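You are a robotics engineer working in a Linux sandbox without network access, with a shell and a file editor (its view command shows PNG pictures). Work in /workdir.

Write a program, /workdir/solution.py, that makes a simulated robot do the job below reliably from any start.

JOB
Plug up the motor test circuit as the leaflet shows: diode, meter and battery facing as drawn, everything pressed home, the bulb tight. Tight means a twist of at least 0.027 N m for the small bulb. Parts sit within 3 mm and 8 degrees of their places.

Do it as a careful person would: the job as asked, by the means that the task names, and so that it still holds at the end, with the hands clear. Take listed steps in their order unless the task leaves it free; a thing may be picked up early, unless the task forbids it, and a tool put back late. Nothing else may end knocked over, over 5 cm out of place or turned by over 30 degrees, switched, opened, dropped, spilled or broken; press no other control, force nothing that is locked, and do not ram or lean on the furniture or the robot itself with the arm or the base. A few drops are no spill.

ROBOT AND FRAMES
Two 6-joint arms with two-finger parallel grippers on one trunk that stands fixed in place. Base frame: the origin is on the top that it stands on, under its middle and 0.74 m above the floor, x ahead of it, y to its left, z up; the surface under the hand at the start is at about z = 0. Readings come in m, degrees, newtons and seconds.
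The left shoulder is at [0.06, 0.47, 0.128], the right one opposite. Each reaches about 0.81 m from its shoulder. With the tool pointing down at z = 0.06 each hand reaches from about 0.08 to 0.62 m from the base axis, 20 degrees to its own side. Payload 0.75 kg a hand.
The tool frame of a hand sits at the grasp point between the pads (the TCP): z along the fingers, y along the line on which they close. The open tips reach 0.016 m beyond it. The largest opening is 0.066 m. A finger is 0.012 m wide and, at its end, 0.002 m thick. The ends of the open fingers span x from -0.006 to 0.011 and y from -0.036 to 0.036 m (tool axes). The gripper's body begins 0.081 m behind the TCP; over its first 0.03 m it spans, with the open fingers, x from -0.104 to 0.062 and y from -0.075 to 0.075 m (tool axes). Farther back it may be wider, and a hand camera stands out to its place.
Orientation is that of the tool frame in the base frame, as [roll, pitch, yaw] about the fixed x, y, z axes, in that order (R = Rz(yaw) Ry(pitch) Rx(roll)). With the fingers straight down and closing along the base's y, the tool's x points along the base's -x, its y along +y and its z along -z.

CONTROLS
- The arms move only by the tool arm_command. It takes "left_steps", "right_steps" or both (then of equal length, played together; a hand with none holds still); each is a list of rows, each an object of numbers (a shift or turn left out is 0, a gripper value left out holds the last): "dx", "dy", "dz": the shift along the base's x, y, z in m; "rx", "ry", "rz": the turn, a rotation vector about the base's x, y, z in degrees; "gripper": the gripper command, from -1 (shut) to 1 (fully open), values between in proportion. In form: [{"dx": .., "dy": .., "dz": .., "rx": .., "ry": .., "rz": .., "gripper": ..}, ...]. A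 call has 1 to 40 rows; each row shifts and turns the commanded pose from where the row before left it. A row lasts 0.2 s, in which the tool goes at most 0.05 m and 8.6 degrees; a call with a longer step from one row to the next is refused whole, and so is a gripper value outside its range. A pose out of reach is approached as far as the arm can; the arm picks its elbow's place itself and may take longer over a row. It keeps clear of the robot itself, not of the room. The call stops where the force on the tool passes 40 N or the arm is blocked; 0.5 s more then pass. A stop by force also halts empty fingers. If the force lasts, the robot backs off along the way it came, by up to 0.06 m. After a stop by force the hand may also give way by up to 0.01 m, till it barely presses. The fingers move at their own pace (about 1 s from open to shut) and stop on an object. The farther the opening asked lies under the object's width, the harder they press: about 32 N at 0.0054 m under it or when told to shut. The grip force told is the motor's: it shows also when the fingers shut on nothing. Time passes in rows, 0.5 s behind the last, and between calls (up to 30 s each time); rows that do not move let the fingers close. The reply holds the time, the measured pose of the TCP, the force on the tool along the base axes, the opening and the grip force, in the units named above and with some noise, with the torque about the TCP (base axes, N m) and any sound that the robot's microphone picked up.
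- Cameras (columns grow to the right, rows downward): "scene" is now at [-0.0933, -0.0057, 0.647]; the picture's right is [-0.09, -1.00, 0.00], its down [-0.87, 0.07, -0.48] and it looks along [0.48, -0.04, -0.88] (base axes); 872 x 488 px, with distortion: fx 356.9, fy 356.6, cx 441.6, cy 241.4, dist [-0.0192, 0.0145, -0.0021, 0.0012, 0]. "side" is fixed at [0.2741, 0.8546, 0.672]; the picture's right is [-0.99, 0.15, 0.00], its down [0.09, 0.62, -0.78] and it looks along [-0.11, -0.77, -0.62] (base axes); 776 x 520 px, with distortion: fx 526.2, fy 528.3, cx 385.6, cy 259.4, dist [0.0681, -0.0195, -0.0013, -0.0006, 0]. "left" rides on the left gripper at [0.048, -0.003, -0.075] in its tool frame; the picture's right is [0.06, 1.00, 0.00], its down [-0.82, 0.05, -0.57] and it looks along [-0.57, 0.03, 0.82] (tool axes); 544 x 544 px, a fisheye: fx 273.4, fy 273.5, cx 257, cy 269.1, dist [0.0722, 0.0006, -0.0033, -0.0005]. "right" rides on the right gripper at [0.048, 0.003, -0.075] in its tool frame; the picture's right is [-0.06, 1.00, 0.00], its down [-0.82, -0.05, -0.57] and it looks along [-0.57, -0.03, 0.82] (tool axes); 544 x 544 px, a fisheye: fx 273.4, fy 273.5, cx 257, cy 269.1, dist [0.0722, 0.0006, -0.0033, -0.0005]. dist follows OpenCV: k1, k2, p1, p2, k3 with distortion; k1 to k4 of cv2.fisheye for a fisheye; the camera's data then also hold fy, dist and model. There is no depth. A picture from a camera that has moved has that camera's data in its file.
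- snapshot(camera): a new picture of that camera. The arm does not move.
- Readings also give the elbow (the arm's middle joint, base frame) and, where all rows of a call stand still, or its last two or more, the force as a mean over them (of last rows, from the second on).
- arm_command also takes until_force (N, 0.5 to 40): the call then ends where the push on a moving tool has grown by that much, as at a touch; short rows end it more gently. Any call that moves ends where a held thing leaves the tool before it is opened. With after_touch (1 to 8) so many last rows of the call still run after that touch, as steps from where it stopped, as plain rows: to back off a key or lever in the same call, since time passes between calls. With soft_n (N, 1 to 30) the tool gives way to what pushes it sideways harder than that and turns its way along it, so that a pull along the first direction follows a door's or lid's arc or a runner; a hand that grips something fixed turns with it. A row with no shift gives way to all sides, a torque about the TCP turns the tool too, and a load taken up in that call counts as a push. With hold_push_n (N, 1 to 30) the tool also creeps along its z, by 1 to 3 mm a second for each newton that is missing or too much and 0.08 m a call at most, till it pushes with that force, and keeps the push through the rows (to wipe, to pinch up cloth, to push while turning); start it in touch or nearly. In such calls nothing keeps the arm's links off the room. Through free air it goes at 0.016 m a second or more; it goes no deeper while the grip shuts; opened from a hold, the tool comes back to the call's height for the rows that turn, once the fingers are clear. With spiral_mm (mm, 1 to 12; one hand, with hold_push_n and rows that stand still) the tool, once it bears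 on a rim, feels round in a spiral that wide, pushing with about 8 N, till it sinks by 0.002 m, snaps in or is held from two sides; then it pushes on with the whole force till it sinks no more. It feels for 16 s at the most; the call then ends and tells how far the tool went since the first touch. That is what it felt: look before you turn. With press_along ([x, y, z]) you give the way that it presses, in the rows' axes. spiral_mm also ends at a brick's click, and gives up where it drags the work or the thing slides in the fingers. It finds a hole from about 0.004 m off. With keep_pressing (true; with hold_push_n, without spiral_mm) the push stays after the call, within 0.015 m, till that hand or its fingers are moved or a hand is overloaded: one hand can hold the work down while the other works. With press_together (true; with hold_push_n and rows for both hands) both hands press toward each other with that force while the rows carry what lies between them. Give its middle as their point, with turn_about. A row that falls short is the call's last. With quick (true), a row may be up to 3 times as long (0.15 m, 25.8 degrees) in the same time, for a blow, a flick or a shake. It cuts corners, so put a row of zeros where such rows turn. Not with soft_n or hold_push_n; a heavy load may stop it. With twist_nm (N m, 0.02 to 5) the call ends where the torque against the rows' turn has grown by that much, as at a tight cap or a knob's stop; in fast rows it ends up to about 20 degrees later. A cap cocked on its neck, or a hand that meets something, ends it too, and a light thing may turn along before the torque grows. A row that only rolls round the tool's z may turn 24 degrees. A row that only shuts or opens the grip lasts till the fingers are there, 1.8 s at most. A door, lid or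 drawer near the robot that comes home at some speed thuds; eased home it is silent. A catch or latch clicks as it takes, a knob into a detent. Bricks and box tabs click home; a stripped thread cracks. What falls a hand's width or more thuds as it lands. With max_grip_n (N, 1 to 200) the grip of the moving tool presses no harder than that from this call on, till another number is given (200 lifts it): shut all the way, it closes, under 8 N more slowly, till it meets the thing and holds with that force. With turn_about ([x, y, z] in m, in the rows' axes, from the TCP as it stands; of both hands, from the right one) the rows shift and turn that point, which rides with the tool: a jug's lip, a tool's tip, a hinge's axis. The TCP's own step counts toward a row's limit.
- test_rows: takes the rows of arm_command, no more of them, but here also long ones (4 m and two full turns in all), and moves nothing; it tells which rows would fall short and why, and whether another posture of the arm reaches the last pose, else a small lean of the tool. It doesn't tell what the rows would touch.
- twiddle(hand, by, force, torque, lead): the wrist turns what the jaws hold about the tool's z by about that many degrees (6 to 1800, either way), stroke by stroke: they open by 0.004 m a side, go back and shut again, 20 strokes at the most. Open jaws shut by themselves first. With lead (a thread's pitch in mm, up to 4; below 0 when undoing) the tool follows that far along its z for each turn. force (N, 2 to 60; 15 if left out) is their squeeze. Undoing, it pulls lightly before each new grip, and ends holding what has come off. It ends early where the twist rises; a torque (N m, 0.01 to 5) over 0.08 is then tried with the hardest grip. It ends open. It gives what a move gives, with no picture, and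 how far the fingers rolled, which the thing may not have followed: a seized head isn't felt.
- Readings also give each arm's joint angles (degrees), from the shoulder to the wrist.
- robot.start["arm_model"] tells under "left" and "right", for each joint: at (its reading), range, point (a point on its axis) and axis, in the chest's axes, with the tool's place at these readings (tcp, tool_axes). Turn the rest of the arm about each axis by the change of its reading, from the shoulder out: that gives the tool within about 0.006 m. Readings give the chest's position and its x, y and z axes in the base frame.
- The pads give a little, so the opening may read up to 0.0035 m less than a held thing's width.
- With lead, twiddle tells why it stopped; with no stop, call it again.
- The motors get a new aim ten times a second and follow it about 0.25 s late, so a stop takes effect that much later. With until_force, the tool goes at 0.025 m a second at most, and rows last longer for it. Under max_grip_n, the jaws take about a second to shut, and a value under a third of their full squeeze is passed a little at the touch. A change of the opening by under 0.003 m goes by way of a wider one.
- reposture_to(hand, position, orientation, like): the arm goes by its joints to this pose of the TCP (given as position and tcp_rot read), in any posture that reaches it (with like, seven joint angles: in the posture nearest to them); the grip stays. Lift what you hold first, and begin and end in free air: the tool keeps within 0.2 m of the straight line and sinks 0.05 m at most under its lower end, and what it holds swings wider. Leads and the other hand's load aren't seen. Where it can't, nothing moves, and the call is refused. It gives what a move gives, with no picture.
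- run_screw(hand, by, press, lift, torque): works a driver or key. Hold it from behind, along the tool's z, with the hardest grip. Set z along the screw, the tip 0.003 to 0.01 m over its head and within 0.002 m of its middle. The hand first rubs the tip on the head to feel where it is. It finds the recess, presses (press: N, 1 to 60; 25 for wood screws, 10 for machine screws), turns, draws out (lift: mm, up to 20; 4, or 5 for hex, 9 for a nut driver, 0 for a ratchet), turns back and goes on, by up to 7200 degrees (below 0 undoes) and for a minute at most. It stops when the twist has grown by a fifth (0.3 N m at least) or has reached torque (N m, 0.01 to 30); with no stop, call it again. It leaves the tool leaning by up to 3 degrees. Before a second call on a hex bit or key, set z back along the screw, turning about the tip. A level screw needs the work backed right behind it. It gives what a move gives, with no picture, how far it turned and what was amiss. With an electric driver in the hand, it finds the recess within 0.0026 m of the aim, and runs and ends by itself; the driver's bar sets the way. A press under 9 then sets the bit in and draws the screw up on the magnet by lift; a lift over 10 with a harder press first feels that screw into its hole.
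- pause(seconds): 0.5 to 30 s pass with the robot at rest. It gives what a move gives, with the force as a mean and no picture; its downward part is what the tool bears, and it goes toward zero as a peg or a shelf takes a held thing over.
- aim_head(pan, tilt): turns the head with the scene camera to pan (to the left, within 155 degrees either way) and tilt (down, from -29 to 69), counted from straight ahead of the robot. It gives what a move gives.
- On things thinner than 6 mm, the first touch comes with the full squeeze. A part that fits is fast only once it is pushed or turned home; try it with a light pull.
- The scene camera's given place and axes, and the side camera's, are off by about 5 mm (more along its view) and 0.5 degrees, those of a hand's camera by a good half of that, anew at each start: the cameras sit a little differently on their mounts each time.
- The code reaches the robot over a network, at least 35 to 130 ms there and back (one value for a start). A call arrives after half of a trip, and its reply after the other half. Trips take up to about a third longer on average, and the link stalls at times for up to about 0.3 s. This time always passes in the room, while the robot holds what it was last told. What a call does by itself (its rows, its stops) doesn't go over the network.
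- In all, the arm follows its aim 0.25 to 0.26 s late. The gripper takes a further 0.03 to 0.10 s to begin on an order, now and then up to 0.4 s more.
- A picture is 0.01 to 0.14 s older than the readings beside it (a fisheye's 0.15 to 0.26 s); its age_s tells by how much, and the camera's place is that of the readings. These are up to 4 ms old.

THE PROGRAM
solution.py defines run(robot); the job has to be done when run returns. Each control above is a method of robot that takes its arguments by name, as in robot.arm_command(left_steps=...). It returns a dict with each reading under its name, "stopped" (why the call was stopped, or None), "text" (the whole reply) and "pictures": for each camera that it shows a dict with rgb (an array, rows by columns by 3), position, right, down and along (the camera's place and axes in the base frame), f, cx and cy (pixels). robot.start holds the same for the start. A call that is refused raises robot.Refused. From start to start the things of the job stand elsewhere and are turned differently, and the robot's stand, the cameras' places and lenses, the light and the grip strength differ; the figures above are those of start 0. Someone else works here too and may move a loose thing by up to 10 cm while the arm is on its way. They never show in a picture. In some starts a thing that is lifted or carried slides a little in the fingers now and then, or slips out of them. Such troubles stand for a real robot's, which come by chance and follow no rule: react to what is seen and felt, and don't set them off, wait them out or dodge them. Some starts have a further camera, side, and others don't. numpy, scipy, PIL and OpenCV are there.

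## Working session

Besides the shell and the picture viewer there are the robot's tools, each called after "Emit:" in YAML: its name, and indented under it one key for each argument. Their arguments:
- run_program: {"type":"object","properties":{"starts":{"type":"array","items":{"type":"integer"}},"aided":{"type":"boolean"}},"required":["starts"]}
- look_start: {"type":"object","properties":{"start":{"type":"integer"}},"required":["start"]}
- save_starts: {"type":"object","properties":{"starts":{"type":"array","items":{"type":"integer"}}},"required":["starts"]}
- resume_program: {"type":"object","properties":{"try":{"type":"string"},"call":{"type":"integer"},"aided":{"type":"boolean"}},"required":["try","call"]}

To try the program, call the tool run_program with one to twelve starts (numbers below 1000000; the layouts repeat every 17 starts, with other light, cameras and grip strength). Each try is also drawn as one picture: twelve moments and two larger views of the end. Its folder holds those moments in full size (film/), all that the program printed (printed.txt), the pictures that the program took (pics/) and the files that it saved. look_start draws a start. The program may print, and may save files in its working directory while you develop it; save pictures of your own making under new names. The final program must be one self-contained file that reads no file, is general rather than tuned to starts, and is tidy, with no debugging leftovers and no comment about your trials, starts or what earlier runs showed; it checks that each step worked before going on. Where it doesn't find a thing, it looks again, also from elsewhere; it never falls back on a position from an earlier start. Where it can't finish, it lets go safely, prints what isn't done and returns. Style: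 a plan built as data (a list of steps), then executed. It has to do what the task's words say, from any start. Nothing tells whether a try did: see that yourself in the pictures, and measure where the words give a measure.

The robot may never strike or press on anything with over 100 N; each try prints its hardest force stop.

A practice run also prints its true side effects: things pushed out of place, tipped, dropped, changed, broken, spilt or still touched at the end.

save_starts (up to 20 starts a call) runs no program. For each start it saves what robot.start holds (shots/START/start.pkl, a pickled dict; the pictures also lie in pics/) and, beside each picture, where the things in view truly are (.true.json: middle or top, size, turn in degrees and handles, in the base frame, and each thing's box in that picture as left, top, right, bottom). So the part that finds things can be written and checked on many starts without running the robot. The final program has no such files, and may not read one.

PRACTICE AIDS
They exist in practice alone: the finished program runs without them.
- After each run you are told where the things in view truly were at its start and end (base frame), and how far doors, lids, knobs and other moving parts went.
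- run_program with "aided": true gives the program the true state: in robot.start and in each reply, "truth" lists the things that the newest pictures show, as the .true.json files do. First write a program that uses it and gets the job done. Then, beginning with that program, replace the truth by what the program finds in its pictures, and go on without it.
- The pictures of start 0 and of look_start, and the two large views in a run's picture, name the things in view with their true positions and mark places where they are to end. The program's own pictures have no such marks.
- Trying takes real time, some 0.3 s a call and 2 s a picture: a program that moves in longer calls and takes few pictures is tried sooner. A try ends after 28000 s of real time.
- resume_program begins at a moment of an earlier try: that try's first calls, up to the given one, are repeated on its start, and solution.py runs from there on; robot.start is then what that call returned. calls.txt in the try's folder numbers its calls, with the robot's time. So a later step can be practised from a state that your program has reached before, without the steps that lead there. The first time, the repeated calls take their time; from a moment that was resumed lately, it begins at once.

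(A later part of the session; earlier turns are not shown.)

```bash
cd /workdir/dev; cat src/40_vision.py; cat trace.py
```

```text
# ---------------------------------------------------------------- pictures

# Means of log(red / green), log(blue / green) and log(brightness / the board's), then the
# spreads in saturation, in hue and in brightness.
COLOURS = {
    "black": ((0.015, -0.01, -1.14), (0.08, 0.025, 0.23)),
    "white": ((0.005, -0.01, -0.03), (0.05, 0.02, 0.27)),
    "steel": ((0.005, -0.01, -0.45), (0.1, 0.04, 0.36)),
    "brass": ((0.12, -0.33, -0.52), (0.08, 0.03, 0.36)),
    "cream": ((0.03, -0.12, -0.17), (0.04, 0.018, 0.26)),
    "blue": ((-0.3, 0.36, -0.85), (0.16, 0.04, 0.26)),
    "purple": ((0.21, 0.42, -0.8), (0.13, 0.04, 0.3)),
    "green": ((-0.44, -0.33, -0.75), (0.15, 0.06, 0.24)),
    "lime": ((-0.55, -0.46, -0.58), (0.11, 0.035, 0.22)),
    "teal": ((-0.47, 0.0, -0.65), (0.16, 0.05, 0.24)),
    "yellow": ((0.18, -0.82, -0.58), (0.18, 0.04, 0.25)),
    "red": ((0.68, -0.06, -0.96), (0.18, 0.06, 0.3)),
    "orange": ((0.54, -0.39, -0.6), (0.13, 0.04, 0.24)),
    "label": ((0.49, -0.38, -0.54), (0.28, 0.07, 0.3)),
}


def tones(rgb):
    red, green, blue = np.log(np.moveaxis(rgb, -1, 0) + 0.07)
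    return np.stack([red - green, blue - green, np.log(rgb.mean(-1) + 0.07)], -1)


def density(tone, colour):
    mean, spread = (np.float32(v) for v in COLOURS[colour])
    c, s = unit(mean[:2])
    squares = np.sum(((tone - mean) @ np.float32([[c, -s, 0], [s, c, 0], [0, 0, 1]]) / spread) ** 2, -1)
    return (1 + squares / 8) ** -5.5 / (14 * spread.prod())


def commonness(tone, around):
    """How common each pixel's colour is among the pixels around."""
    low, step, count = np.array([-1.1, -1.3, -2.2]), np.array([0.04, 0.04, 0.06]), 56
    cells = np.clip((tone - low) / step, 0, count - 1).astype(int) @ [count * count, count, 1]
    tally = np.bincount(cells[around], minlength=count ** 3).reshape((count,) * 3).astype(np.float32)
    return np.float32(gaussian_filter(tally, 0.7).ravel()[cells] / max(around.sum(), 1) / step.prod() + 0.3)


def colour_odds(tone, usual, colour):
    return np.float32(np.minimum(np.log(density(tone, colour) / usual + 0.05), 3))


def sample(image, places):
    """The image's values at these (column, row) places."""
    rows = np.float32(places).reshape(len(places), -1, 2)
    return cv2.remap(image, rows, None, cv2.INTER_LINEAR).reshape(places.shape[:-1] + image.shape[2:])


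class View:
    """A picture, the pose of its camera and the solids that may be in the way of it."""

    def __init__(self, picture, camera, white, blockers=(), slack=0.7 * MM):
        self.rgb, self.camera, self.white = picture["rgb"], camera, np.float32(white)
        self.blockers, self.slack = blockers, slack
        self.focus = np.array([picture["f"], picture.get("fy", picture["f"])])
        self.centre = np.array([picture["cx"], picture["cy"]])
        self.bend = np.r_[picture.get("dist", ()), np.zeros(5)]
        self.fisheye = picture.get("model") == "fisheye"

    @property
    def eye(self):
        return self.camera[:3, 3]

    def pixels(self, points, camera=None):
        x, y, z = np.moveaxis(apply(inverse(self.camera if camera is None else camera), points), -1, 0)
        k = self.bend
        if self.fisheye:
            radius = np.maximum(np.hypot(x, y), 1e-9)
            off = np.arctan2(radius, z)
            gain = off * np.polyval([k[3], k[2], k[1], k[0], 1], off * off) / radius
            u, v = x * gain, y * gain
        else:
            x, y = x / np.maximum(z, 1e-3), y / np.maximum(z, 1e-3)
            square = x * x + y * y
            gain = np.polyval([k[4], k[1], k[0], 1], square)
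            u = x * gain + 2 * k[2] * x * y + k[3] * (square + 2 * x * x)
            v = y * gain + 2 * k[3] * x * y + k[2] * (square + 2 * y * y)
        return np.stack([u, v], -1) * self.focus + self.centre

    def shows(self, points, margin=1.0 * MM):
        """Whether the points lie in the picture with nothing known in front of them."""
        pixels = self.pixels(points)
        free = np.all((pixels > 3) & (pixels < np.array(self.rgb.shape[1::-1]) - 4), -1)
        free &= unit(points - self.eye) @ self.camera[:3, 2] > np.cos((53 if self.fisheye else 60) * DEG)
        for solid in self.blockers:
            free &= solid.hits(self.eye, points, margin).min(-1) > 1
        return free

    def colours(self, points):
        """The colours seen at a grid of points, the board's white being 1."""
        return cv2.remap(self.rgb, self.pixels(points).astype(np.float32), None, cv2.INTER_CUBIC) / self.white

    def grid_shows(self, points, stride, margin=2 * MM):
        free = self.shows(points[stride // 2::stride, stride // 2::stride], margin).astype(np.uint8)
        return cv2.resize(free, points.shape[1::-1], interpolation=cv2.INTER_NEAREST) > 0


def placed(view, camera):
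    other = copy.copy(view)
    other.camera = camera
    other.blockers = [solid.at(camera @ inverse(view.camera)) for solid in view.blockers]
    return other


class Patch:
    """The part of a view round a point, as a plain camera aimed at that point would show it."""
    PITCH = 0.33 * MM

    def __init__(self, view, point, radius):
        self.view = view
        self.frame = pose(axes_from(point - view.eye, view.camera[:3, 1]), view.eye)
        depth = np.linalg.norm(point - view.eye)
        self.focus = depth / self.PITCH
        self.half = int((radius + 22 * MM) / self.PITCH)
        steps = np.arange(-self.half, self.half + 1) * self.PITCH
        across, down = np.meshgrid(steps, steps)
        points = apply(self.frame, np.stack([across, down, np.full_like(down, depth)], -1))
        rgb = view.colours(points)
        self.light = cv2.GaussianBlur(rgb ** 2.2, (0, 0), 0.7)
        self.free = view.grid_shows(points, 5)
        self.tone = tones(cv2.GaussianBlur(rgb, (0, 0), 1.0))
        self.usual = commonness(self.tone, self.free & (np.hypot(across, down) > radius + 3 * MM))
        self.known = {}

    def odds(self, colour):
        """For each pixel, the log odds that it shows this colour and not the surroundings."""
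        if colour not in self.known:
            self.known[colour] = colour_odds(self.tone, self.usual, colour) * self.free
        return self.known[colour]

    @cached_property
    def edge_odds(self):
        """For eight directions, one image under the other: the log odds of an edge near each pixel."""
        light = cv2.GaussianBlur(self.light, (0, 0), 0.8)
        gx, gy = (cv2.Sobel(light, cv2.CV_32F, *order, scale=0.25) for order in ((1, 0), (0, 1)))
        slope = np.sqrt(np.sum(gx * gx + gy * gy, -1))
        way = 0.5 * np.arctan2(2 * np.sum(gx * gy, -1), np.sum(gx * gx - gy * gy, -1))
        here = np.indices(slope.shape)[::-1].transpose(1, 2, 0)
        step = np.stack([np.cos(way), np.sin(way)], -1)
        peak = (slope >= sample(slope, here + step)) & (slope > sample(slope, here - step))
        contrast = slope / (2.6 * light.mean(-1) + 0.05)
        strength = peak * contrast ** 2 / (contrast ** 2 + 0.1 ** 2)
        near = [cv2.GaussianBlur(np.float32(strength * np.cos(way - k * np.pi / 8) ** 12), (0, 0), 2.6) for k in range(8)]
        return np.vstack([np.log(0.3 + 5 * np.minimum(6.5 * n, 1)) * self.free for n in near])

    def blobs(self, kind):
        """For each pixel, how much of the part's chief colours lies round it."""
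        odds = np.maximum.reduce([self.odds(colour) for colour in kind.chief_colours])
        return cv2.GaussianBlur(np.clip(odds, -1, 2), (0, 0), kind.girth / 3 / self.PITCH)

    def pixels(self, local):
        return local[..., :2] * (float(self.focus) / local[..., 2:]) + self.half


# ---------------------------------------------------------------- measuring a part

def quick_scores(body, patches, rotations, places, moves=np.zeros((1, 3)), edges=True, stride=1):
    """How well the body agrees with the pictures, for many poses and many shifts of each."""
    points, _, piece, _ = (a[::stride] for a in body.skin)
    colours = body.colours[piece]
    scores = np.zeros((len(rotations), len(moves)), np.float32)
    for patch in patches:
        toward = np.einsum("nji,nj->ni", rotations, patch.view.eye - places) - body.middle
        sight = np.argmax(toward @ SIGHTS.T, 1)
        local = inverse(patch.frame)
        turned, origins = np.float32(local[:3, :3] @ rotations).transpose(0, 2, 1), np.float32(apply(local, places))
        slides = np.float32(patch.pixels(origins.mean(0) + moves @ local[:3, :3].T) - patch.pixels(origins.mean(0)))
        pixels = patch.pixels(np.float32(points) @ turned + origins[:, None])
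        areas = 0.06 * stride * body.exposure[sight, ::stride]
        layers = [(patch.odds(c), pixels[:, colours == c], areas[:, colours == c]) for c in set(colours)]
        if edges:
            sketch = body.sketches[sight]
            pixels = patch.pixels(sketch[..., :3] @ turned + origins[:, None])
            out = sketch[..., 3:6] @ turned
            pixels[..., 1] += np.round(np.arctan2(out[..., 1], out[..., 0]) * 8 / np.pi) % 8 * len(patch.free)
            layers.append((patch.edge_odds, pixels, sketch[..., 6]))
        for image, pixels, weights in layers:
            for i, slide in enumerate(slides):
                scores[:, i] += np.einsum("ij,ij->i", sample(image, pixels + slide), weights)
    return scores / len(patches)


class Outline:
    """The edges that a body in a given pose shows in a patch, and the edges found near them."""

    def __init__(self, body, place, patch, offset, reach):
        self.patch = patch
        outline = body.outline(apply(inverse(place), patch.view.eye))
        shown = patch.view.shows(apply(place, outline[0]))
        self.points, out, self.rim, self.length, self.colour = (a[shown] for a in outline)
        if shown.any():
            self.search(place, out, offset, reach)

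    def search(self, place, out, offset, reach):
        patch = self.patch
        local = inverse(patch.frame) @ place
        self.start = patch.pixels(apply(local, self.points)) + offset
        along = patch.pixels(apply(local, self.points + 0.3 * MM * out)) + offset - self.start
        self.normal = unit(along)
        steps = np.arange(-reach - 2, reach + 3)
        lines = self.start[:, None] + steps[:, None] * self.normal[:, None]
        side = self.normal[:, None, ::-1] * [1, -1]
        light = sum(sample(patch.light, lines + k * side) for k in (-1.5, 0, 1.5)) / 3
        slope = np.linalg.norm(light[:, 2:] - light[:, :-2], axis=-1)
        before, here, after = slope[:, :-2], slope[:, 1:-1], slope[:, 2:]
        peak = (here >= before) & (here > after)
        self.places = steps[2:-2] + peak * (before - after) / np.minimum(2 * (before - 2 * here + after), -1e-9)
        contrast = here / (2.6 * light[:, 2:-2].mean(-1) + 0.05)
        self.strength = peak * contrast ** 2 / (contrast ** 2 + np.where(self.rim, 0.12, 0.08)[:, None] ** 2)
        for colour in set(self.colour):
            these = self.colour == colour
            chance = 1 / (1 + np.exp(-sample(patch.odds(colour), lines[these])))
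            inside, outside = chance[:, :-4], chance[:, 4:]
            fitting = np.where(self.rim[these, None], (0.15 + inside) * (1.3 - outside), inside * outside)
            self.strength[these] *= np.minimum(fitting, 1) if colour not in ("steel", "label") else 0.3 + 0.5 * fitting

    def misses(self, place, offset):
        """How far each edge found lies from the body's edge, in pixels, and the body's points."""
        seen = apply(inverse(self.patch.frame) @ place, self.points)
        now = np.sum((self.patch.pixels(seen) + offset - self.start) * self.normal, 1)
        return self.places - now[:, None], seen

    def pull(self, place, offset, blur, pivot):
        """Rows of the least squares problem in a shift and a turn about the pivot."""
        misses, seen = self.misses(place, offset)
        weights = self.strength * np.exp(-0.5 * (misses / blur) ** 2)
        total = weights.sum(1)
        target = (weights * misses).sum(1) / (total + 1e-9)
        gradient = np.c_[self.normal, -np.sum(self.normal * seen[:, :2], 1) / seen[:, 2]]
        gradient = (gradient * self.patch.focus / seen[:, 2:]) @ self.patch.frame[:3, :3].T
        rows = np.c_[gradient, np.cross(apply(place, self.points) - pivot, gradient), self.normal]
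        return rows, target, total / (total + 0.15) * self.length * np.where(self.rim, 1, 0.5) / (blur ** 2 * 2)

    def support(self, place, offset):
        """The log odds that these edges are there, and the share of the outline that was found."""
        misses, _ = self.misses(place, offset)
        found = np.max(self.strength * np.exp(-0.5 * (misses / 1.3) ** 2), 1)
        floor = np.where(self.rim & ~np.isin(self.colour, ("steel", "label")), 0.25, 0.6)
        rim = self.length * self.rim
        return self.length @ np.log(floor + 5 * found), rim @ np.minimum(found / 0.3, 1), rim.sum()


@dataclass
class Fit:
    """A pose, the log odds of it by the pictures, and the share of the outline that they show there."""
    place: np.ndarray
    score: float = -np.inf
    share: float = 0.0

    @property
    def merit(self):
        return self.score + 250 * self.share


LOOSE = np.diag(np.r_[[1 / (8 * MM)] * 3, [1 / (25 * DEG)] * 3] ** 2)
COARSE = ((14, (6, 5, 4)), (9, (3.5, 3, 2.2)))
FINE = ((6, (2.2, 1.8, 1.4)), (4, (1.2, 1.0, 1.0)))


def fit_edges(kind, patches, place, stages=COARSE + FINE, belief=None):
    """Draws a pose onto the edges in the pictures.  A belief is a pose and its firmness."""
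    body = kind.body
    expected, firmness = belief or (place, LOOSE)
    offsets = np.zeros((len(patches), 2))
    size = 6 + offsets.size
    outlines = []
    for reach, blurs in stages:
        outlines = [(i, Outline(body, place, patch, offsets[i], reach)) for i, patch in enumerate(patches)]
        outlines = [(i, outline) for i, outline in outlines if len(outline.points)]
        for blur in blurs:
            pivot = apply(place, kind.core)
            error = np.r_[apply(expected, kind.core) - pivot, turn_vector(expected @ inverse(place))]
            normal, right = np.zeros((size, size)), np.zeros(size)
            normal[:6, :6], right[:6] = firmness, firmness @ error
            for i, patch in enumerate(patches):
                own = [6 + 2 * i, 7 + 2 * i]
                normal[own, own] = (Patch.PITCH / patch.view.slack) ** 2
                right[own] = -normal[own, own] * offsets[i]
            for i, outline in outlines:
                rows, target, weight = outline.pull(place, offsets[i], blur, pivot)
                own = np.r_[:6, 6 + 2 * i, 7 + 2 * i]
                normal[np.ix_(own, own)] += rows.T * weight @ rows
                right[own] += rows.T * weight @ target
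            step = np.linalg.solve(normal, right)
            place = shift(pivot) @ nudge(step[:6]) @ shift(-pivot) @ place
            offsets += step[6:].reshape(-1, 2)
    if not outlines:
        return Fit(place)
    odds, found, length = np.sum([outline.support(place, offsets[i]) for i, outline in outlines], 0)
< truncated lines 294-345 >
...ces = np.c_[self.point[:2] - (kind.resting @ kind.core)[:, :2], floor - lowest]
            found.append(best_shifts(kind, self.patches, kind.resting, places, lattice(steps, steps, [0])))
        return [np.concatenate(column) for column in zip(*found)]

    def leaning_poses(self, steps):
        """The same for the likeliest of all other attitudes, round the spot that has most of the part's colour."""
        kind, points = self.kind, self.point + lattice(steps, steps, steps)
        colour = sum(sample(p.blobs(kind), p.pixels(apply(inverse(p.frame), points))) for p in self.patches)
        blob = points[np.argmax(colour - 100 * (self.ground.gaps(points) < 3 * MM))]
        rotations, places = kind.attitudes, blob - kind.attitudes @ kind.core
        for keep, step in ((500, 3.5 * MM), (150, 2.5 * MM), (None, 1.2 * MM)):
            moves = step * (lattice(*[[-1, 0, 1]] * 3) if len(rotations) < 600 else np.r_[np.eye(3), -np.eye(3), [0 * Z]])
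            rotations, places, scores = best_shifts(kind, self.patches, rotations, places, moves)
            best = np.argsort(-scores)[:keep]
            rotations, places, scores = rotations[best], places[best], scores[best]
        return rotations, places, scores

    def grounded_score(self, fit):
        """The score of a fit, less a penalty if the part would sink into the ground or float above it."""
        gap = self.ground.gaps(apply(fit.place, self.kind.body.cloud)).min()
        return fit.score - min(1.2 * max(abs(gap) / MM - 2, 0) ** 2, 60)

    def settled(self, fit):
        """The fit with the part flat on the ground, if the pictures allow that."""
        kind, ups = self.kind, self.kind.resting[:, 2]
        rolls = not kind.symmetry and abs(fit.place[2, 2]) < 0.3
        up = unit(fit.place[2, :3] * [1, 1, 0]) if rolls else ups[np.argmax(ups @ fit.place[2, :3])]
        core = apply(fit.place, kind.core)
        flat = shift(core) @ pose(turn(np.cross(fit.place[:3, :3] @ up, Z))) @ shift(-core) @ fit.place
        gap = min((apply(flat, kind.body.corners)[:, 2].min() - floor for floor in floors_near(self.ground, core)), key=abs)
        if up @ fit.place[2, :3] < np.cos(14 * DEG) or abs(gap) > 7 * MM:
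            return fit
        flat = shift(-gap * Z) @ flat
        level = fit_edges(kind, self.patches, flat, COARSE[1:] + FINE, (flat, firmness(np.eye(4), (8, 8, 0.25), (0.3, 0.3, 25))))
        level.score += 20
        return max(fit, level, key=lambda f: f.score)

    def best(self):
        kind, steps = self.kind, np.arange(-12, 13, 2) * MM
        starts = distinct(kind, *self.resting_poses(steps), 6) + distinct(kind, *self.leaning_poses(steps), 6)
        fits = [fit_edges(kind, self.patches, start, COARSE[1:] + FINE) for start in starts]
        first = max(fits, key=self.grounded_score).place @ shift(kind.core)
        quarters = [about(axis, k * 90 * DEG) for axis in np.eye(3) for k in (1, 2, 3)]
        fits += [fit_edges(kind, self.patches, first @ quarter @ shift(-kind.core)) for quarter in quarters
                 if not alike(kind, np.eye(4), quarter, DEG)]
        best = max(map(self.settled, sorted(fits, key=self.grounded_score)[-6:]), key=self.grounded_score)
        return Fit(best.place, self.grounded_score(best), best.share)


def refit(kind, views, place, firm):
    """The fit of a part that is believed, so firmly, to be in this pose."""
    patches = [Patch(view, apply(place, kind.core), kind.reach) for view in views]
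    return fit_edges(kind, patches, place, belief=(place, firm))


def swivelled(place, pivot, most):
    """The pose turned both ways about the pivot's y axis, in steps of six degrees."""
    return pivot @ about(Y, np.arange(-most, most + 1, 6) * DEG) @ inverse(pivot) @ place


def search_slid(kind, view, tool, place):
    """The best fit of a held part, supposing that it has slid and turned between the fingers since it had this pose."""
    patches = [Patch(view, apply(place, kind.core), kind.reach + 8 * MM)]
    pivot = place @ about(X, np.pi / 2) if kind is PROPELLER else tool @ shift(TIP - 6 * MM * Z)
    poses, steps = swivelled(place, pivot, 60), np.arange(-12, 13, 2) * MM
    found = best_shifts(kind, patches, poses[:, :3, :3], poses[:, :3, 3], lattice(steps, [0], steps) @ pivot[:3, :3].T)
    starts = [place, pose(place[:3, :3], found[1][len(poses) // 2]), *distinct(kind, *found, 2)]
    fits = [fit_edges(kind, patches, start, belief=(start, firmness(pivot, (3, 1, 3), (2, 6, 2)))) for start in starts]
    return max(fits, key=lambda fit: fit.merit - 1.5 * angle(fit.place, place) / DEG)


def search_offered(kind, own, view, tool, place):
    """The fit of a part that the other hand's own view shows in this pose.

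    The arms may be some millimetres at odds, and the part may be more turned in that hand than its own view tells.
    """
    core, steps = apply(place, kind.core), np.arange(-10, 11) * MM
    patch, poses = Patch(view, core, kind.reach), swivelled(place, pose(tool[:3, :3], core), 36)
    moves = lattice(steps, steps, [0]) @ patch.frame[:3, :3].T
    scores = quick_scores(kind.body, [patch], poses[:, :3, :3], poses[:, :3, 3], moves)

    def fitted(start, move, swivel):
        views = [placed(own, shift(move) @ own.camera), view]
        return refit(kind, views, shift(move) @ start, firmness(tool, [2.5] * 3, (1, swivel, 1)))

    i, j = np.unravel_index(scores.argmax(), scores.shape)
    turned = fitted(poses[i], moves[j], 5)
    fit = max(fitted(place, 0 * Z, 1), fitted(place, moves[scores[len(poses) // 2].argmax()], 1), key=lambda fit: fit.merit)
    return turned if turned.merit > fit.merit + 40 else fit


"""Dev instrumentation: logs calls and fits of a built solution module."""
import os;os.environ['OPENBLAS_NUM_THREADS']='1'
import time,pickle,functools,traceback,sys
import numpy as np,cv2
cv2.setNumThreads(1)
np.set_printoptions(suppress=True,linewidth=220,precision=1)
S={'t':0,'n':0,'img':0,'robot':None,'truth':{}}
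def log(*a):
    with open('trace.txt','a') as f:print('%3d %5.1f'%(S['n'],S['t']),*a,file=f)
def slim(m,v):
    import copy;w=copy.copy(v);w.rgb=cv2.imencode('.png',v.rgb)[1];return w
def draw(m,kind,place,view,n=260):
    c=m.apply(place,kind.body.middle);p=m.Patch(view,c,kind.body.radius-8e-3);im=(255*np.clip(p.light**.4545*.85,0,1)**.75).astype(np.uint8);f=n/im.shape[0];im=cv2.resize(im,(n,n),interpolation=cv2.INTER_CUBIC)
    o=m.Outline(kind.body,place,p,np.zeros(2),4)
    if len(o.points):
        for (u,v),r in zip((o.start+.5)*f-.5,o.rim):
            if 0<=u<n-1 and 0<=v<n-1:im[int(round(v)),int(round(u))]=(255,0,255) if r else(0,255,255)
    return im
def err(m,a,b,frame=None):
    R=np.eye(3) if frame is None else frame[:3,:3].T
    return '%s %s'%(R@(a-b)[:3,3]*1000,np.degrees(R@m.turn_vector(a@m.inverse(b))))
def show(m,tag,kind,place,views,text=''):
    S['img']+=1;ims=[draw(m,kind,place,v) for v in views];cv2.putText(ims[0],'%d %s %s'%(S['img'],tag,text),(2,12),0,.42,(255,0,0))
    os.makedirs('f',exist_ok=True);cv2.imwrite('f/%03d.jpg'%S['img'],np.hstack(ims)[:,:,::-1]);return S['img']
T0=time.time()
def checkpoint(m,w,step):
    os.makedirs('c',exist_ok=True);K=m.KINDS.index
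    d=dict(n=S['n'],step=m.PLAN.index(step),stand=w.scout.stand,arms=[{k:v for k,v in a.__dict__.items() if k not in('load','grasp')} for a in w.rig.arms],
           loose=[(K(p.kind),p.place,[slim(m,v) for v in p.views]) for p in w.space.loose],seated=[(K(p.kind),p.place) for p in w.space.seated])
    pickle.dump(d,open('c/%03d.pkl'%S['n'],'wb'))
def restore(m,robot,path):
    d=pickle.load(open(path,'rb'));rig=object.__new__(m.Rig);rig.robot=robot;rig.snaps=0;rig.arms=[]
    for a in d['arms']:x=object.__new__(m.Arm);x.__dict__.update(a,load=None,grasp=None,mishaps=[]);rig.arms.append(x)
    sc=object.__new__(m.Scout);sc.rig,sc.stand,sc.duds,sc.survey=rig,d['stand'],[],None;sc.space=m.Space(rig,sc.stand)
    for a in rig.arms:a.read(robot.start)
    for k,p,V in d['loose']:
        for v in V:v.rgb=cv2.imdecode(v.rgb,1)
        sc.space.loose.append(m.Part(m.KINDS[k],p,V))
    sc.space.seated=[m.Part(m.KINDS[k],p,home=True) for k,p in d['seated']];rig.snaps=len(d['seated']);S['n']=d['n'];return m.Worker(rig,sc),d['step']
def spy(robot):
    class R:
        start=robot.start;Refused=robot.Refused
        def __getattr__(s,n):return getattr(robot,n)
        def snapshot(s,**k):
            r=robot.snapshot(**k);S['truth']=r.get('truth') or [];return r
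    return R()
def board():
    T=S['truth'];B=[t for t in T if 'board' in t['name']]
    if B:
        c=np.array(B[0]['centre']);log(' TRUTH board',B[0]['centre'],B[0]['yaw'],*['%s(%d,%d z%d t%d y%d)'%(t['name'].replace(' plug','').split()[-1],*np.round((np.array(t['centre'])-c)[:2]*1000),round(t['foot_top_z'][0]*1000),t['tilt'],t['yaw']) for t in T if t is not B[0] and np.all(np.abs(np.array(t['centre'])-c)[:2]<[.09,.15])])
def install(m):
    def wrap(owner,name):
        def deco(g):
            f=getattr(owner,name);setattr(owner,name,functools.wraps(f)(lambda *a,**k:g(f,*a,**k)))
        return deco
    @wrap(m.Rig,'call')
    def _(f,self,control,**k):
        r=f(self,control,**k);S['t']=r['time'];S['n']+=1;S['reply']=r
        with open('calls.pkl','ab') as g:pickle.dump((control,k,{a:b for a,b in r.items() if a not in('pictures','text','arm_model')}),g)
        extra=[l for l in r['text'].split('\n') if not l.startswith(('left_','right_','time','chest','head','truth')) and 'allow a turn' not in l and 'stops so far' not in l and l.strip()];extra=[e.replace('it sank and bears again, or is held from two sides','sank').replace('tool went since the first touch','went') for e in extra]
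        if extra or r['stopped']:log('   !',control,[e[:200] for e in extra])
        return r
    @wrap(m.Rig,'look')
    def _(f,self,arm,*a,**k):
        v=f(self,arm,*a,**k);S['n']+=1;S['view']=v;return v
    @wrap(m.Scout,'head_view')
    def _(f,*a,**k):
        v=f(*a,**k);S['n']+=1;return v
    @wrap(m.Rig,'follow')
    def _(f,self,arm,c):
        f(self,arm,c);log('  follow',arm.hand,len(c),'q',np.degrees(arm.q).round(),'err',err(m,arm.tool,arm.tool_at(c[-1])))
    @wrap(m.Rig,'glide')
    def _(f,self,arm,g,*a,**k):
        d=m.distance(arm.tool,g);f(self,arm,g,*a,**k);log('  glide',arm.hand,'%.0f'%(d*1000),'err',err(m,arm.tool,g),'dq',np.round(np.degrees(arm.q-arm.joints_for(g)),2).tolist())
    @wrap(m.Rig,'bear_down')
    def _(f,self,arm,push,*a,**k):
        T=arm.tool;n=self.snaps;r=f(self,arm,push,*a,**k);log('  bear',arm.hand,push,k,'snap' if self.snaps>n else '-','went',err(m,arm.tool,T),'open %.1f'%(arm.opening*1000),'part z %.1f'%(1000*(arm.tool@arm.load.place)[2,3]) if arm.load else 'tool %s'%(arm.tool[:3,3]*1000));return r
    @wrap(m.Rig,'wind')
    def _(f,self,arm,*a,**k):
        r=f(self,arm,*a,**k);log('  wind %.0f'%np.degrees(r[0]),r[1],'Tz',S['reply'][arm.hand+'_wrist_torque'][2]);return r
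    for nm in('spread','shut'):
        @wrap(m.Rig,nm)
        def _(f,self,arm,o,nm=nm):
            T={x:x.tool for x in self.arms};f(self,arm,o);log('  '+nm,arm.hand,'%.1f -> %.1f'%(o*(1000 if o<1 else 1),arm.opening*1000),'moved',*[(x.tool-T[x])[:3,3]*1000 for x in self.arms])
    def keep(name,o):
        os.makedirs('d',exist_ok=True);pickle.dump(o,open('d/%03d_%s.pkl'%(S['img'],name),'wb'))
    @wrap(m.Search,'best')
    def _(f,self):
        kind,views,point=self.kind,[p.view for p in self.patches],self.point
        t=time.process_time();b=f(self);i=show(m,'search',kind,b.place,views,'%d %.2f'%(max(b.score,-999),b.share))
        log(' search #%d'%i,kind.name,'at',m.apply(b.place,kind.core)*1000,'tilt %.0f'%np.degrees(np.arccos(np.clip(b.place[2,2],-1,1))),'score %.0f share %.2f'%(b.score,b.share),'cpu %.1f'%(time.process_time()-t))
        keep('search',(kind.name,[slim(m,v) for v in views],point,b.place));return b
    @wrap(m,'refit')
    def _(f,kind,views,place,firm,*a,**k):
        b=f(kind,views,place,firm,*a,**k)
        if S.get('quiet'):return b
        i=show(m,'refit',kind,b.place,views,'%d %.2f'%(max(b.score,-999),b.share))
        log(' refit #%d'%i,kind.name,'moved',err(m,b.place@m.shift(kind.core),place@m.shift(kind.core)),'score %.0f share %.2f'%(b.score,b.share))
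        keep('refit',(kind.name,[slim(m,v) for v in views],place,firm,b.place));return b
    @wrap(m,'search_offered')
    def _(f,kind,own,view,tool,place):
        S['quiet']=1;b=f(kind,own,view,tool,place);S['quiet']=0;i=show(m,'offer',kind,b.place,[view],'%d %.2f'%(max(b.score,-999),b.share))
        log(' offered #%d'%i,kind.name,'moved',err(m,b.place@m.shift(kind.core),place@m.shift(kind.core)),'score %.0f share %.2f'%(b.score,b.share))
        keep('offer',(kind.name,[slim(m,v) for v in(own,view)],place,b.place));return b
    @wrap(m,'search_slid')
    def _(f,kind,view,tool,place):
        b=f(kind,view,tool,place);S['slid']=b;return b
    @wrap(m.Worker,'measure_load')
    def _(f,self,arm,view):
        L=arm.load;kind=L.kind;tool=view.camera@m.inverse(arm.eye);A=tool@L.anchor;old=L.anchor;S['quiet']=1;r=f(self,arm,view);S['quiet']=0;P=tool@L.place;s=S['slid'];C=m.shift(kind.core)
        h=m.fit_edges(kind,[m.Patch(view,m.apply(P,kind.core),kind.reach)],P,m.FINE[1:],(P,m.LOOSE*1e4))
        i=show(m,'grip',kind,P,[view],'%d %.2f'%(max(h.score,-999),h.share))
        log(' inhand #%d'%i,kind.name,r,'SLID' if L.anchor is not old else '','moved(tool)',err(m,P@C,A@C,tool),'score %.0f share %.2f'%(h.score,h.share),'alt',err(m,s.place@C,A@C,tool),'%+.0f'%(s.merit-h.merit),'sure %.0f'%L.sureness)
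        keep('grip',(kind.name,[slim(m,view)],tool,A,P));return r
    @wrap(m.Survey,'leads')
    def _(f,self,kind,*a,**k):
        t=time.process_time();r=f(self,kind,*a,**k);log(' leads',kind.name,len(r),*['(%.0f,%.0f):%.0f'%(p[0]*1000,p[1]*1000,s) for p,s in sorted(r,key=lambda x:-x[1])[:6]],'cpu %.1f'%(time.process_time()-t));return r
    @wrap(m.Worker,'carry_out')
    def _(f,self,step):
        log('=====',step.action.__name__,step.kind.name,step.row,step.column,'cpu %.0f wall %.0f'%(time.process_time(),time.time()-T0));checkpoint(m,self,step);f(self,step);board()
    @wrap(m,'cheapest_route')
    def _(f,kind,arms,a,b,*x,**k):
        c,route=f(kind,arms,a,b,*x,**k)
        log(' route',kind.name,len(a),len(b),'cost %.1f'%c,' '.join('%s/w%d/l%d/c%.1f+%.1f/g%.1f'%(h.arm.hand[0],h.grasp.width*1000+.5,np.degrees(np.arccos(-h.tool[2,2]*.99999)),h.grasp.cost,h.cost,h.gape*1000) for h in route or []));return c,route
    @wrap(m,'registered')
    def _(f,view,*a,**k):
        r=f(view,*a,**k);c=r[1].mean(0) if len(r[1]) else np.zeros(3);log('  registered',len(r[1]),(m.apply(r[0].camera@m.inverse(view.camera),c)-c)*1000);return r
    old=m.Setback.__init__
    def init(self,*a):
        old(self,*a);log('SETBACK',*a);S['setbacks']=S.get('setbacks',0)+1
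        if S['setbacks']>S.get('most',12) or S['t']>S.get('until',1900):S['most']=S['until']=1e9;raise RuntimeError('dev abort')
    m.Setback.__init__=init
```

```bash
cd /workdir; ls runs | tail -14; grep -n "leads knob\|search.*knob\|search.*link\|SETBACK\|===== set_in knob" runs/025_start34/trace.txt | cut -c1-200
```

```text
023_start33
024_start0
025_start34
025_start35
025_start36
025_start37
025_start38
025_start41
025_start43
025_start44
025_start45
025_start47
025_start49
025_start50
104:108 192.2  search #11 link at [-146.3 -121.1   19. ] tilt 90 score 266 share 0.88 cpu 1.1
105:108 192.2  search #12 knob at [-139.5 -123.6   22.8] tilt 90 score 43 share 0.54 cpu 0.6
109:113 201.3  search #13 link at [-135.8 -361.    19.1] tilt 90 score 319 share 0.80 cpu 1.5
110:113 201.3  search #14 knob at [-127.2 -363.8   22.9] tilt 90 score 75 share 0.64 cpu 0.6
114:118 211.5  search #15 link at [-223.2  298.5    7.1] tilt 90 score 339 share 0.86 cpu 1.0
115:118 211.5  search #16 knob at [-229.3  295.2   11. ] tilt 90 score 50 share 0.55 cpu 0.4
119:123 220.3  search #17 link at [ 91.9 174.1  18.7] tilt 90 score 169 share 0.66 cpu 1.2
120:123 220.3  search #18 knob at [ 85.4 170.3  22.9] tilt 90 score -4 share 0.38 cpu 0.5
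121:123 220.3  leads knob 20 (68,-226):38 (22,-258):27 (-50,-346):24 (22,-348):24 (94,-260):11 (64,-306):10 cpu 2.1
125:128 230.8  search #19 link at [  70.4 -235.3   23.1] tilt 180 score -36 share 0.29 cpu 1.4
126:128 230.8  search #20 knob at [  72.1 -235.    22.9] tilt 90 score 7 share 0.36 cpu 0.5
130:133 238.8  search #21 link at [  33.5 -255.    28. ] tilt 90 score -41 share 0.28 cpu 1.3
131:133 238.8  search #22 knob at [  33.8 -259.7   22.8] tilt 90 score 1 share 0.35 cpu 0.5
135:138 246.5  search #23 link at [ -52.4 -340.6   12.2] tilt 163 score -91 share 0.38 cpu 1.2
136:138 246.5  search #24 knob at [ -49.9 -343.7   22.9] tilt 90 score -25 share 0.30 cpu 0.4
741:628 1087.7 ===== set_in knob 2 3 cpu 117 wall 1978
759:659 1132.2  leads knob 20 (68,-228):55 (24,-258):39 (86,-284):23 (-50,-346):21 (96,-258):16 (24,-348):12 cpu 2.1
763:664 1142.2  search #141 link at [  70.7 -232.4   35.1] tilt 90 score -56 share 0.32 cpu 1.3
764:664 1142.2  search #142 knob at [  71.  -236.2   22.7] tilt 90 score 2 share 0.38 cpu 0.5
768:669 1150.2  search #143 link at [  73.4 -289.7   23. ] tilt 180 score -15 share 0.30 cpu 1.1
769:669 1150.2  search #144 knob at [  73.6 -290.4   22.9] tilt 90 score -12 share 0.33 cpu 0.4
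773:674 1157.9  search #145 link at [  90.4 -264.5   23.1] tilt 180 score -42 share 0.25 cpu 1.4
774:674 1157.9  search #146 knob at [  91.8 -259.6   22.9] tilt 90 score -7 share 0.33 cpu 0.5
778:679 1166.5  search #147 link at [  37.  -255.4   27.9] tilt 90 score -48 share 0.33 cpu 1.3
779:679 1166.5  search #148 knob at [  34.2 -259.6   22.8] tilt 90 score 1 share 0.34 cpu 0.5
796:709 1205.6  leads knob 20 (22,-260):53 (68,-230):47 (22,256):41 (-32,-322):33 (62,-304):32 (88,-348):31 cpu 2.4
800:714 1216.0  search #149 link at [ 25.4 248.4  14.5] tilt 56 score -96 share 0.37 cpu 1.2
801:714 1216.0  search #150 knob at [ 19.7 256.   22.9] tilt 90 score -28 share 0.41 cpu 0.4
805:719 1224.5  search #151 link at [ -41.6 -329.4    3.2] tilt 31 score -38 share 0.56 cpu 1.3
806:719 1224.5  search #152 knob at [ -40.9 -316.1   13.4] tilt 80 score -51 share 0.75 cpu 0.5
810:724 1232.8  search #153 link at [  65.  -292.6   23.1] tilt 180 score -29 share 0.36 cpu 1.1
811:724 1232.8  search #154 knob at [  70.4 -292.    22.8] tilt 90 score 3 share 0.45 cpu 0.4
815:729 1240.6  search #155 link at [  95.9 -342.5   28.1] tilt 90 score -9 share 0.43 cpu 1.3
816:729 1240.6  search #156 knob at [  93.  -342.    22.8] tilt 90 score 0 share 0.46 cpu 0.5
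833:759 1279.9  leads knob 20 (70,-232):75 (-102,-260):36 (24,-258):35 (66,-302):27 (24,-346):27 (34,254):24 cpu 2.3
837:764 1290.8  search #157 link at [ -97.6 -262.7   28. ] tilt 90 score -139 share 0.19 cpu 0.9
838:764 1290.8  search #158 knob at [-101.3 -262.    22.8] tilt 90 score -61 share 0.29 cpu 0.4
842:769 1298.5  search #159 link at [  22.9 -338.6    9.8] tilt 85 score -61 share 0.48 cpu 1.1
843:769 1298.5  search #160 knob at [  22.  -341.4   22.8] tilt 90 score -10 share 0.49 cpu 0.4
847:774 1306.6  search #161 link at [  71.8 -239.6   23. ] tilt 180 score -57 share 0.24 cpu 1.1
848:774 1306.6  search #162 knob at [  69.9 -232.3   22.9] tilt 90 score -2 share 0.33 cpu 0.4
852:779 1314.8  search #163 link at [ -45.8 -246.7   11.6] tilt 74 score -98 share 0.29 cpu 1.1
853:779 1314.8  search #164 knob at [ -49.5 -253.7   22.9] tilt 90 score -22 share 0.31 cpu 0.4
854:779 1314.8 SETBACK it is not to be found
871:809 1354.4  leads knob 20 (70,-232):51 (24,-258):38 (66,-302):35 (84,-284):31 (96,-258):20 (92,-348):12 cpu 2.2
875:814 1364.1  search #165 link at [  68.9 -289.2   16.7] tilt 97 score -48 share 0.36 cpu 1.2
876:814 1364.1  search #166 knob at [  73.3 -292.    22.9] tilt 90 score 4 share 0.42 cpu 0.4
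880:819 1373.0  search #167 link at [ 26.3 316.4  19. ] tilt 90 score -38 share 0.35 cpu 1.1
881:819 1373.0  search #168 knob at [ 27.2 318.2  35.5] tilt 100 score -19 share 0.42 cpu 0.4
885:824 1379.6  search #169 link at [  74.  -292.8   27.9] tilt 90 score -18 share 0.30 cpu 1.0
886:824 1379.6  search #170 knob at [  73.  -292.4   22.9] tilt 90 score -1 share 0.37 cpu 0.4
890:829 1388.1  search #171 link at [  24.1 -217.8   19.1] tilt 90 score -67 share 0.43 cpu 1.2
891:829 1388.1  search #172 knob at [  29.4 -219.5   19.6] tilt 180 score -41 share 0.53 cpu 0.4
909:860 1432.2  leads knob 20 (-206,148):256 (68,-230):44 (-30,-322):35 (20,-258):35 (88,-350):24 (26,256):23 cpu 2.2
913:865 1442.7  search #173 link at [-209.7  143.9   16. ] tilt 90 score -49 share 0.28 cpu 1.0
914:865 1442.7  search #174 knob at [-209.2  142.4    7.4] tilt 0 score 238 share 0.99 cpu 0.4
941:886 1482.6 SETBACK it did not go in
950:893 1497.8 SETBACK it is not in the hand as it was
954:898 1506.1  search #181 link at [-219.5 -167.8   11. ] tilt 180 score -17 share 0.39 cpu 1.0
955:898 1506.1  search #182 knob at [-219.  -161.2   10.7] tilt 90 score 169 share 0.90 cpu 0.4
979:916 1543.9 SETBACK it did not go in
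989:927 1567.0  search #188 link at [-210.  -162.7   11.2] tilt 179 score -0 share 0.40 cpu 1.0
990:927 1567.0  search #189 knob at [-215.7 -160.7   10.8] tilt 90 score 189 share 0.97 cpu 0.5
1058:983 1657.7 SETBACK the left hand is held up
1155:1058 1793.1 SETBACK it is not where it was
```

```bash
cd /workdir; for s in 35 36 37 38 41 43 44 47 49 50; do echo "== $s"; grep -n "SETBACK" runs/025_start$s/trace.txt | cut -c1-160; done; cat dev/sheet.py dev/pick.py dev/tru.py
```

```text
== 35
134:135 247.6 SETBACK the left arm was stopped: out of reach
174:170 299.5 SETBACK the left hand is held up
187:180 308.1 SETBACK the left hand is held up
291:264 468.9 SETBACK it did not go in
809:693 1193.7 SETBACK the left hand is held up
859:728 1263.9 SETBACK it did not go in
== 36
744:613 1134.3 SETBACK the right hand is held up
== 37
269:246 439.4 SETBACK it did not go in
709:619 1108.3 SETBACK it is not where it was
727:636 1140.7 SETBACK there was no good way to its place from where it lay
740:648 1167.7 SETBACK there was no good way to its place from where it lay
758:665 1201.8 SETBACK there was no good way to its place from where it lay
983:840 1542.6 SETBACK it is not where it was
== 38
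731:606 1118.3 SETBACK it is not in the hand as it was
== 41
359:311 586.2 SETBACK it did not go in
445:376 699.9 SETBACK it is not in the hand as it was
== 43
160:155 300.9 SETBACK it did not go in
== 44
207:199 366.1 SETBACK it is not where it was
538:509 879.5 SETBACK it is not in the hand as it was
564:531 918.1 SETBACK the left hand is held up
594:559 962.6 SETBACK it is not in the hand as it was
626:587 1005.3 SETBACK the fingers missed it
671:628 1069.2 SETBACK it is not in the hand as it was
== 47
263:238 407.5 SETBACK there was no good way to its place from where it lay
417:360 620.5 SETBACK it did not go in
== 49
248:225 400.1 SETBACK it does not sit in its place
289:258 462.2 SETBACK it does not sit in its place
== 50
308:280 512.7 SETBACK there was no good way to its place from where it lay
322:292 540.3 SETBACK there was no good way to its place from where it lay
453:407 751.6 SETBACK it did not go in
936:799 1452.2 SETBACK it is not where it was
import sys,glob,cv2,numpy as np
# sheet.py RUN first last [width]
fs=[f for f in sorted(glob.glob(f'/workdir/runs/{sys.argv[1]}/f/*.jpg')) if int(sys.argv[2])<=int(f[-7:-4])<=int(sys.argv[3])]
W=1560;rows=[[]]
for f in fs:
    im=cv2.imread(f)
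    if sum(i.shape[1] for i in rows[-1])+im.shape[1]>W:rows.append([])
    rows[-1].append(im)
cv2.imwrite('/workdir/v/a.png',np.vstack([np.pad(np.hstack(r),((0,0),(0,W-sum(i.shape[1] for i in r)),(0,0))) for r in rows]))
import sys,cv2,numpy as np
# pick.py run:n,n,n run:n ...
fs=[f'/workdir/runs/{a.split(":")[0]}/f/{int(n):03d}.jpg' for a in sys.argv[1:] for n in a.split(':')[1].split(',')]
W=1560;rows=[[]]
for f in fs:
    im=cv2.imread(f)
    if sum(i.shape[1] for i in rows[-1])+im.shape[1]>W:rows.append([])
    rows[-1].append(im)
cv2.imwrite('/workdir/v/a.png',np.vstack([np.pad(np.hstack(r),((0,0),(0,W-sum(i.shape[1] for i in r)),(0,0))) for r in rows]))
import sys,pickle,numpy as np
# tru.py RUN name first last : truth of parts near the board per call
np.set_printoptions(suppress=True,linewidth=200,precision=1)
run,name,a,b=sys.argv[1],sys.argv[2],float(sys.argv[3]),float(sys.argv[4])
C=np.zeros(3);f=open(f'/workdir/runs/{run}/calls.pkl','rb')
while True:
    try:c,k,r=pickle.load(f)
    except EOFError:break
    if a<=r['time']<=b and r.get('truth'):
        T=r['truth'];B=[t for t in T if 'board' in t['name']]
        if B:C=np.array(B[0]['centre'])
        print('%.1f'%r['time'],c,{x:y for x,y in k.items() if 'steps' not in x},*['(%d,%d z%d t%d y%d)'%(*np.round((np.array(t['centre'])-C)[:2]*1000),round(t['foot_top_z'][0]*1000),t['tilt'],t['yaw']) for t in T if name in t['name']])
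```

```bash
cd /workdir; ls runs/025_start34 runs/025_start34/pics | head -60; sed -n 1,60p runs/025_start34/trace.txt | cut -c1-170; cat dev/x5.py
```

```text
runs/025_start34:
c
calls.pkl
calls.txt
d
f
film
film.png
pics
printed.txt
solution.py
trace.txt

runs/025_start34/pics:
000_left.json
000_left.png
000_right.json
000_right.png
000_scene.json
000_scene.png
000_side.json
000_side.png
005_scene.json
005_scene.png
007_left.json
007_left.png
010_left.json
010_left.png
012_left.json
012_left.png
015_left.json
015_left.png
017_left.json
017_left.png
020_left.json
020_left.png
022_left.json
022_left.png
024_left.json
024_left.png
027_left.json
027_left.png
029_left.json
029_left.png
032_left.json
032_left.png
036_right.json
036_right.png
038_right.json
038_right.png
041_right.json
041_right.png
043_right.json
043_right.png
046_right.json
046_right.png
048_right.json
048_right.png
051_right.json
051_right.png
  1   3.4   follow left 1 q [ -7. -26. 106.  -0. 100.  -8.] err [ 2.5 -0.7 -4.3] [ 0.4  0.4 -0.2]
  2   6.3   follow right 1 q [ -8. -27. 106.  -0. 101.  -8.] err [ 1.5  0.2 -3. ] [-0.3  0.3  0. ]
  5  11.4   follow left 1 q [53. 27. 64. -0. 89. 53.] err [-2.9  0.2  2.3] [-0.1 -0.1  0.4]
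  6  11.4   registered 19 [-0.9 -1.3  1.8]
  7  14.7   follow left 1 q [ 59.  24.  76.  -1.  77. -22.] err [ 0.9  0.  -2.1] [ 0.2 -0.3 -0.1]
  8  14.7   registered 22 [ 0.2 -0.8 -1.2]
  9  17.9   follow left 1 q [ 58.  30.  65.  -1.  81. -93.] err [-0.   0.8  1.3] [ 0.3  0.1 -0.1]
 10  17.9   registered 15 [-0.1 -0.1 -0.3]
 11  21.4   follow left 1 q [ 50.   8. 109.  58.  32. -83.] err [ 0.2 -0.7 -1.3] [0.1 0.2 0.4]
 12  21.4   registered 13 [ 0.1 -0.5 -0.4]
 13  25.2   follow left 1 q [ 68.  15.  91. -29.  71.  41.] err [-0.4  0.1  1.4] [-0.2  0.1 -0.6]
 14  25.2   registered 13 [ 0.7 -0.3 -1.1]
 15  28.2   follow left 1 q [ 44.  37.  56.  16. 102.  45.] err [ 0.3 -0.7 -0.2] [ 0.1 -0.4 -0.1]
 16  28.2   registered 16 [ 0.1 -0.1  0. ]
 17  30.4   follow left 1 q [33. 11. 87. -1. 79. 31.] err [-0.2  0.4 -1.5] [ 0.4  0.4 -0.1]
 18  30.4   registered 10 [-0.1 -1.9  0. ]
 19  32.3   follow left 1 q [ 12.   0. 101.  -1.  75.  10.] err [0.4 1.  0.6] [-0.1 -0.1  0.1]
 20  32.3   registered 6 [ 0.4 -1.3  0.2]
 21  34.5   follow left 1 q [ 31. -26. 126.  -1.  76.  30.] err [-0.1 -0.6  0.4] [0.3 0.2 0.3]
 22  34.5   registered 6 [1.3 0.4 0.5]
 23  36.5   follow left 1 q [ 60.  -3. 105.  -1.  74.  59.] err [-1.   0.1 -0.2] [-0.1 -0.1  0. ]
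 24  36.5   registered 7 [0.  0.7 0. ]
 25  39.5   follow left 1 q [65.  8. 92. 13. 83.  2.] err [0.4 0.3 1. ] [-0.3  0.1 -0. ]
 26  39.5   registered 5 [ 0.8  0.3 -0.2]
 27  42.8   follow left 1 q [ -8. -27. 106.  -1.  97.  -9.] err [ 0.7 -0.8 -1.9] [ 0.1  0.5 -0.4]
 28  46.1   follow right 1 q [53. 27. 65. -0. 89. 53.] err [-2.4 -0.8  1.5] [-0.2  0.  -0.2]
 29  46.1   registered 19 [-2.5  0.3  3. ]
 30  49.5   follow right 1 q [ 57.  26.  73.   1.  80. -25.] err [ 1.4  0.  -1.4] [ 0.2  0.1 -0. ]
 31  49.5   registered 22 [ 0.   0.2 -0.6]
 32  52.6   follow right 1 q [ 57.  31.  64.   0.  84. -95.] err [ 0.  -0.3  0.5] [-0.  -0.3  0.1]
 33  52.6   registered 15 [-0.   0.1 -0.4]
 34  55.9   follow right 1 q [ 48.   9. 108.  60.  37. -85.] err [-0.3  1.4 -0.5] [0.1 0.1 0.4]
 35  55.9   registered 14 [ 0.6  5.2 -3.3]
 36  59.7   follow right 1 q [ 66.  16.  90. -27.  73.  40.] err [ 0.1 -0.8 -0.3] [-0.  -0.  -0.2]
 37  59.7   registered 13 [ 0.7  0.5 -1.3]
 38  62.6   follow right 1 q [ 43.  38.  52.  18. 107.  44.] err [-0.3  0.7  1.1] [-0.1 -0.3  0.1]
 39  62.6   registered 19 [ 0.1  0.6 -0.1]
 40  64.8   follow right 1 q [31. 13. 85.  1. 82. 30.] err [-0.1  0.2 -1. ] [-0.2  0.6  0.2]
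 41  64.8   registered 10 [ 0.1  3.  -0. ]
 42  66.7   follow right 1 q [11.  2. 99.  1. 78.  9.] err [ 1.6  0.4 -0.4] [-0.  -0.2  0. ]
 43  66.7   registered 6 [0.1 0.8 0.4]
 44  68.7   follow right 1 q [ 28. -24. 125.   1.  79.  27.] err [ 0.2 -1.8  0.3] [-0.2 -0.1 -0.1]
 45  68.7   registered 6 [1.7 1.1 1.1]
 46  70.8   follow right 1 q [ 58.  -3. 104.   1.  78.  57.] err [-1.3  0.5  0.3] [ 0.3  0.2 -0.3]
 47  70.8   registered 10 [ 0.4 -1.3  0.6]
 48  73.8   follow right 1 q [63.  9. 91. 14. 86.  0.] err [ 0.5 -0.7 -0.4] [ 0.3 -0.   0. ]
 49  73.8   registered 5 [0.1 0.  0.8]
 50  77.1   follow right 1 q [ -8. -26. 105.   0. 101. -10.] err [ 1.4  0.8 -0.1] [-0.1  0.4  0.3]
 52  78.1  leads meter 1 (-120,388):495 cpu 0.6
 53  80.4   spread left 66.0 -> 66.0 moved [-0.1 -0.   0.1] [-0.5 -0.1 -0.3]
 54  83.2   follow left 1 q [ 12. -20. 135.  11.  74. -53.] err [0.  0.5 1. ] [-0.4  0.   0.2]
 56  86.2   follow left 1 q [ 48. -19. 135. -13.  74.  50.] err [-0.1 -0.1 -2.7] [0.7 0.6 0.1]
 57  86.2  search #1 meter at [-117.4  393.8   20.1] tilt 41 score 629 share 0.91 cpu 1.4
 57  86.2  leads speed control 1 (176,-376):423 cpu 0.6
 58  89.1   spread right 66.0 -> 66.0 moved [-0.4  0.3 -0.4] [-0.3 -0.1 -0. ]
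 59  91.6   follow right 1 q [  8.  10. 103.   9.  51. -28.] err [-3.  -0.2  0.7] [ 0.2  0.1 -0.2]
 61  95.2   follow right 3 q [ 25.  32.  72. -22.  87. -63.] err [0.9 0.6 0.3] [ 0.7 -0.3  0.2]
 62  95.2  search #2 speed control at [ 174.5 -374.5   14.6] tilt 90 score 385 share 0.84 cpu 1.2
 62  95.2  leads resistor 1 (-184,-272):382 cpu 0.6
 63  98.0   spread right 66.0 -> 66.0 moved [-0.1  0.   0. ] [-0.3 -0.2 -0.6]
import os;os.environ['OPENBLAS_NUM_THREADS']='1'
import sys,pickle,glob,time
sys.path.insert(0,'/workdir/dev')
import sol,trace as tr
from sol import *
np.set_printoptions(suppress=True,linewidth=200,precision=1)
def load(run,n=0):
    d=pickle.load(open(sorted(glob.glob(f'/workdir/runs/{run}/c/*.pkl'))[n],'rb'));rig=object.__new__(Rig);rig.arms=[]
    for a in d['arms']:x=object.__new__(Arm);x.__dict__.update(a,load=None,grasp=None,mishaps=[]);rig.arms.append(x)
    sp=Space(rig,d['stand']);sp.loose=[Part(KINDS[k],p) for k,p,V in d['loose']];sp.seated=[Part(KINDS[k],p) for k,p in d['seated']]
    return rig,sp,d
if __name__=='__main__':
    rig,sp,d=load('023_start33');arm=rig.arms[0];S=apply(arm.base,arm.shoulder);print(S*1000)
    sp.loose=[]
    for kind in(LINK,BULB):
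      for r in(.105,.115,.125,.135,.15):
        out=[]
        for yaw in range(0,360,30):
            R=about(Z,yaw*DEG)@about(X,np.pi/2);P=R.copy();P[:3,3]=np.r_[S[:2]+r*np.array([.92,-.39]),0]-R[:3,:3]@kind.core*[1,1,0];P[2,3]=-apply(R,kind.body.corners)[:,2].min()
            p=Part(kind,P);ob=sp.obstacles()
            h=bench_holds([arm],grasps_of(kind),[P],ob);t=bench_holds([arm],touches_of(p),[P],ob)
            out.append('%4.1f/%3.1f'%(h[0].worth if h else np.inf,t[0].cost if t else np.inf))
        print(kind.name,r,*out)
```

```bash
cd /workdir; python3 - <<'E'
import cv2,glob,numpy as np
fs=sorted(glob.glob('runs/025_start34/pics/0[0-6]*.png'));print([f[-14:] for f in fs])
a=[cv2.imread(f'runs/025_start34/pics/{n}.png') for n in('029_left','032_left')]
s=[f for f in fs if 'scene' in f];b=cv2.imread(s[-1]);print(s)
cv2.imwrite('v/a.png',np.vstack([np.hstack(a),np.pad(b,((0,0),(0,1088-872),(0,0)))]))
E
```

```text
['s/000_left.png', '/000_right.png', '/000_scene.png', 's/000_side.png', '/005_scene.png', 's/007_left.png', 's/010_left.png', 's/012_left.png', 's/015_left.png', 's/017_left.png', 's/020_left.png', 's/022_left.png', 's/024_left.png', 's/027_left.png', 's/029_left.png', 's/032_left.png', '/036_right.png', '/038_right.png', '/041_right.png', '/043_right.png', '/046_right.png', '/048_right.png', '/051_right.png', '/053_right.png', '/055_right.png', '/058_right.png', '/060_right.png', '/064_scene.png', 's/067_left.png']
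['runs/025_start34/pics/000_scene.png', 'runs/025_start34/pics/005_scene.png', 'runs/025_start34/pics/064_scene.png']
```

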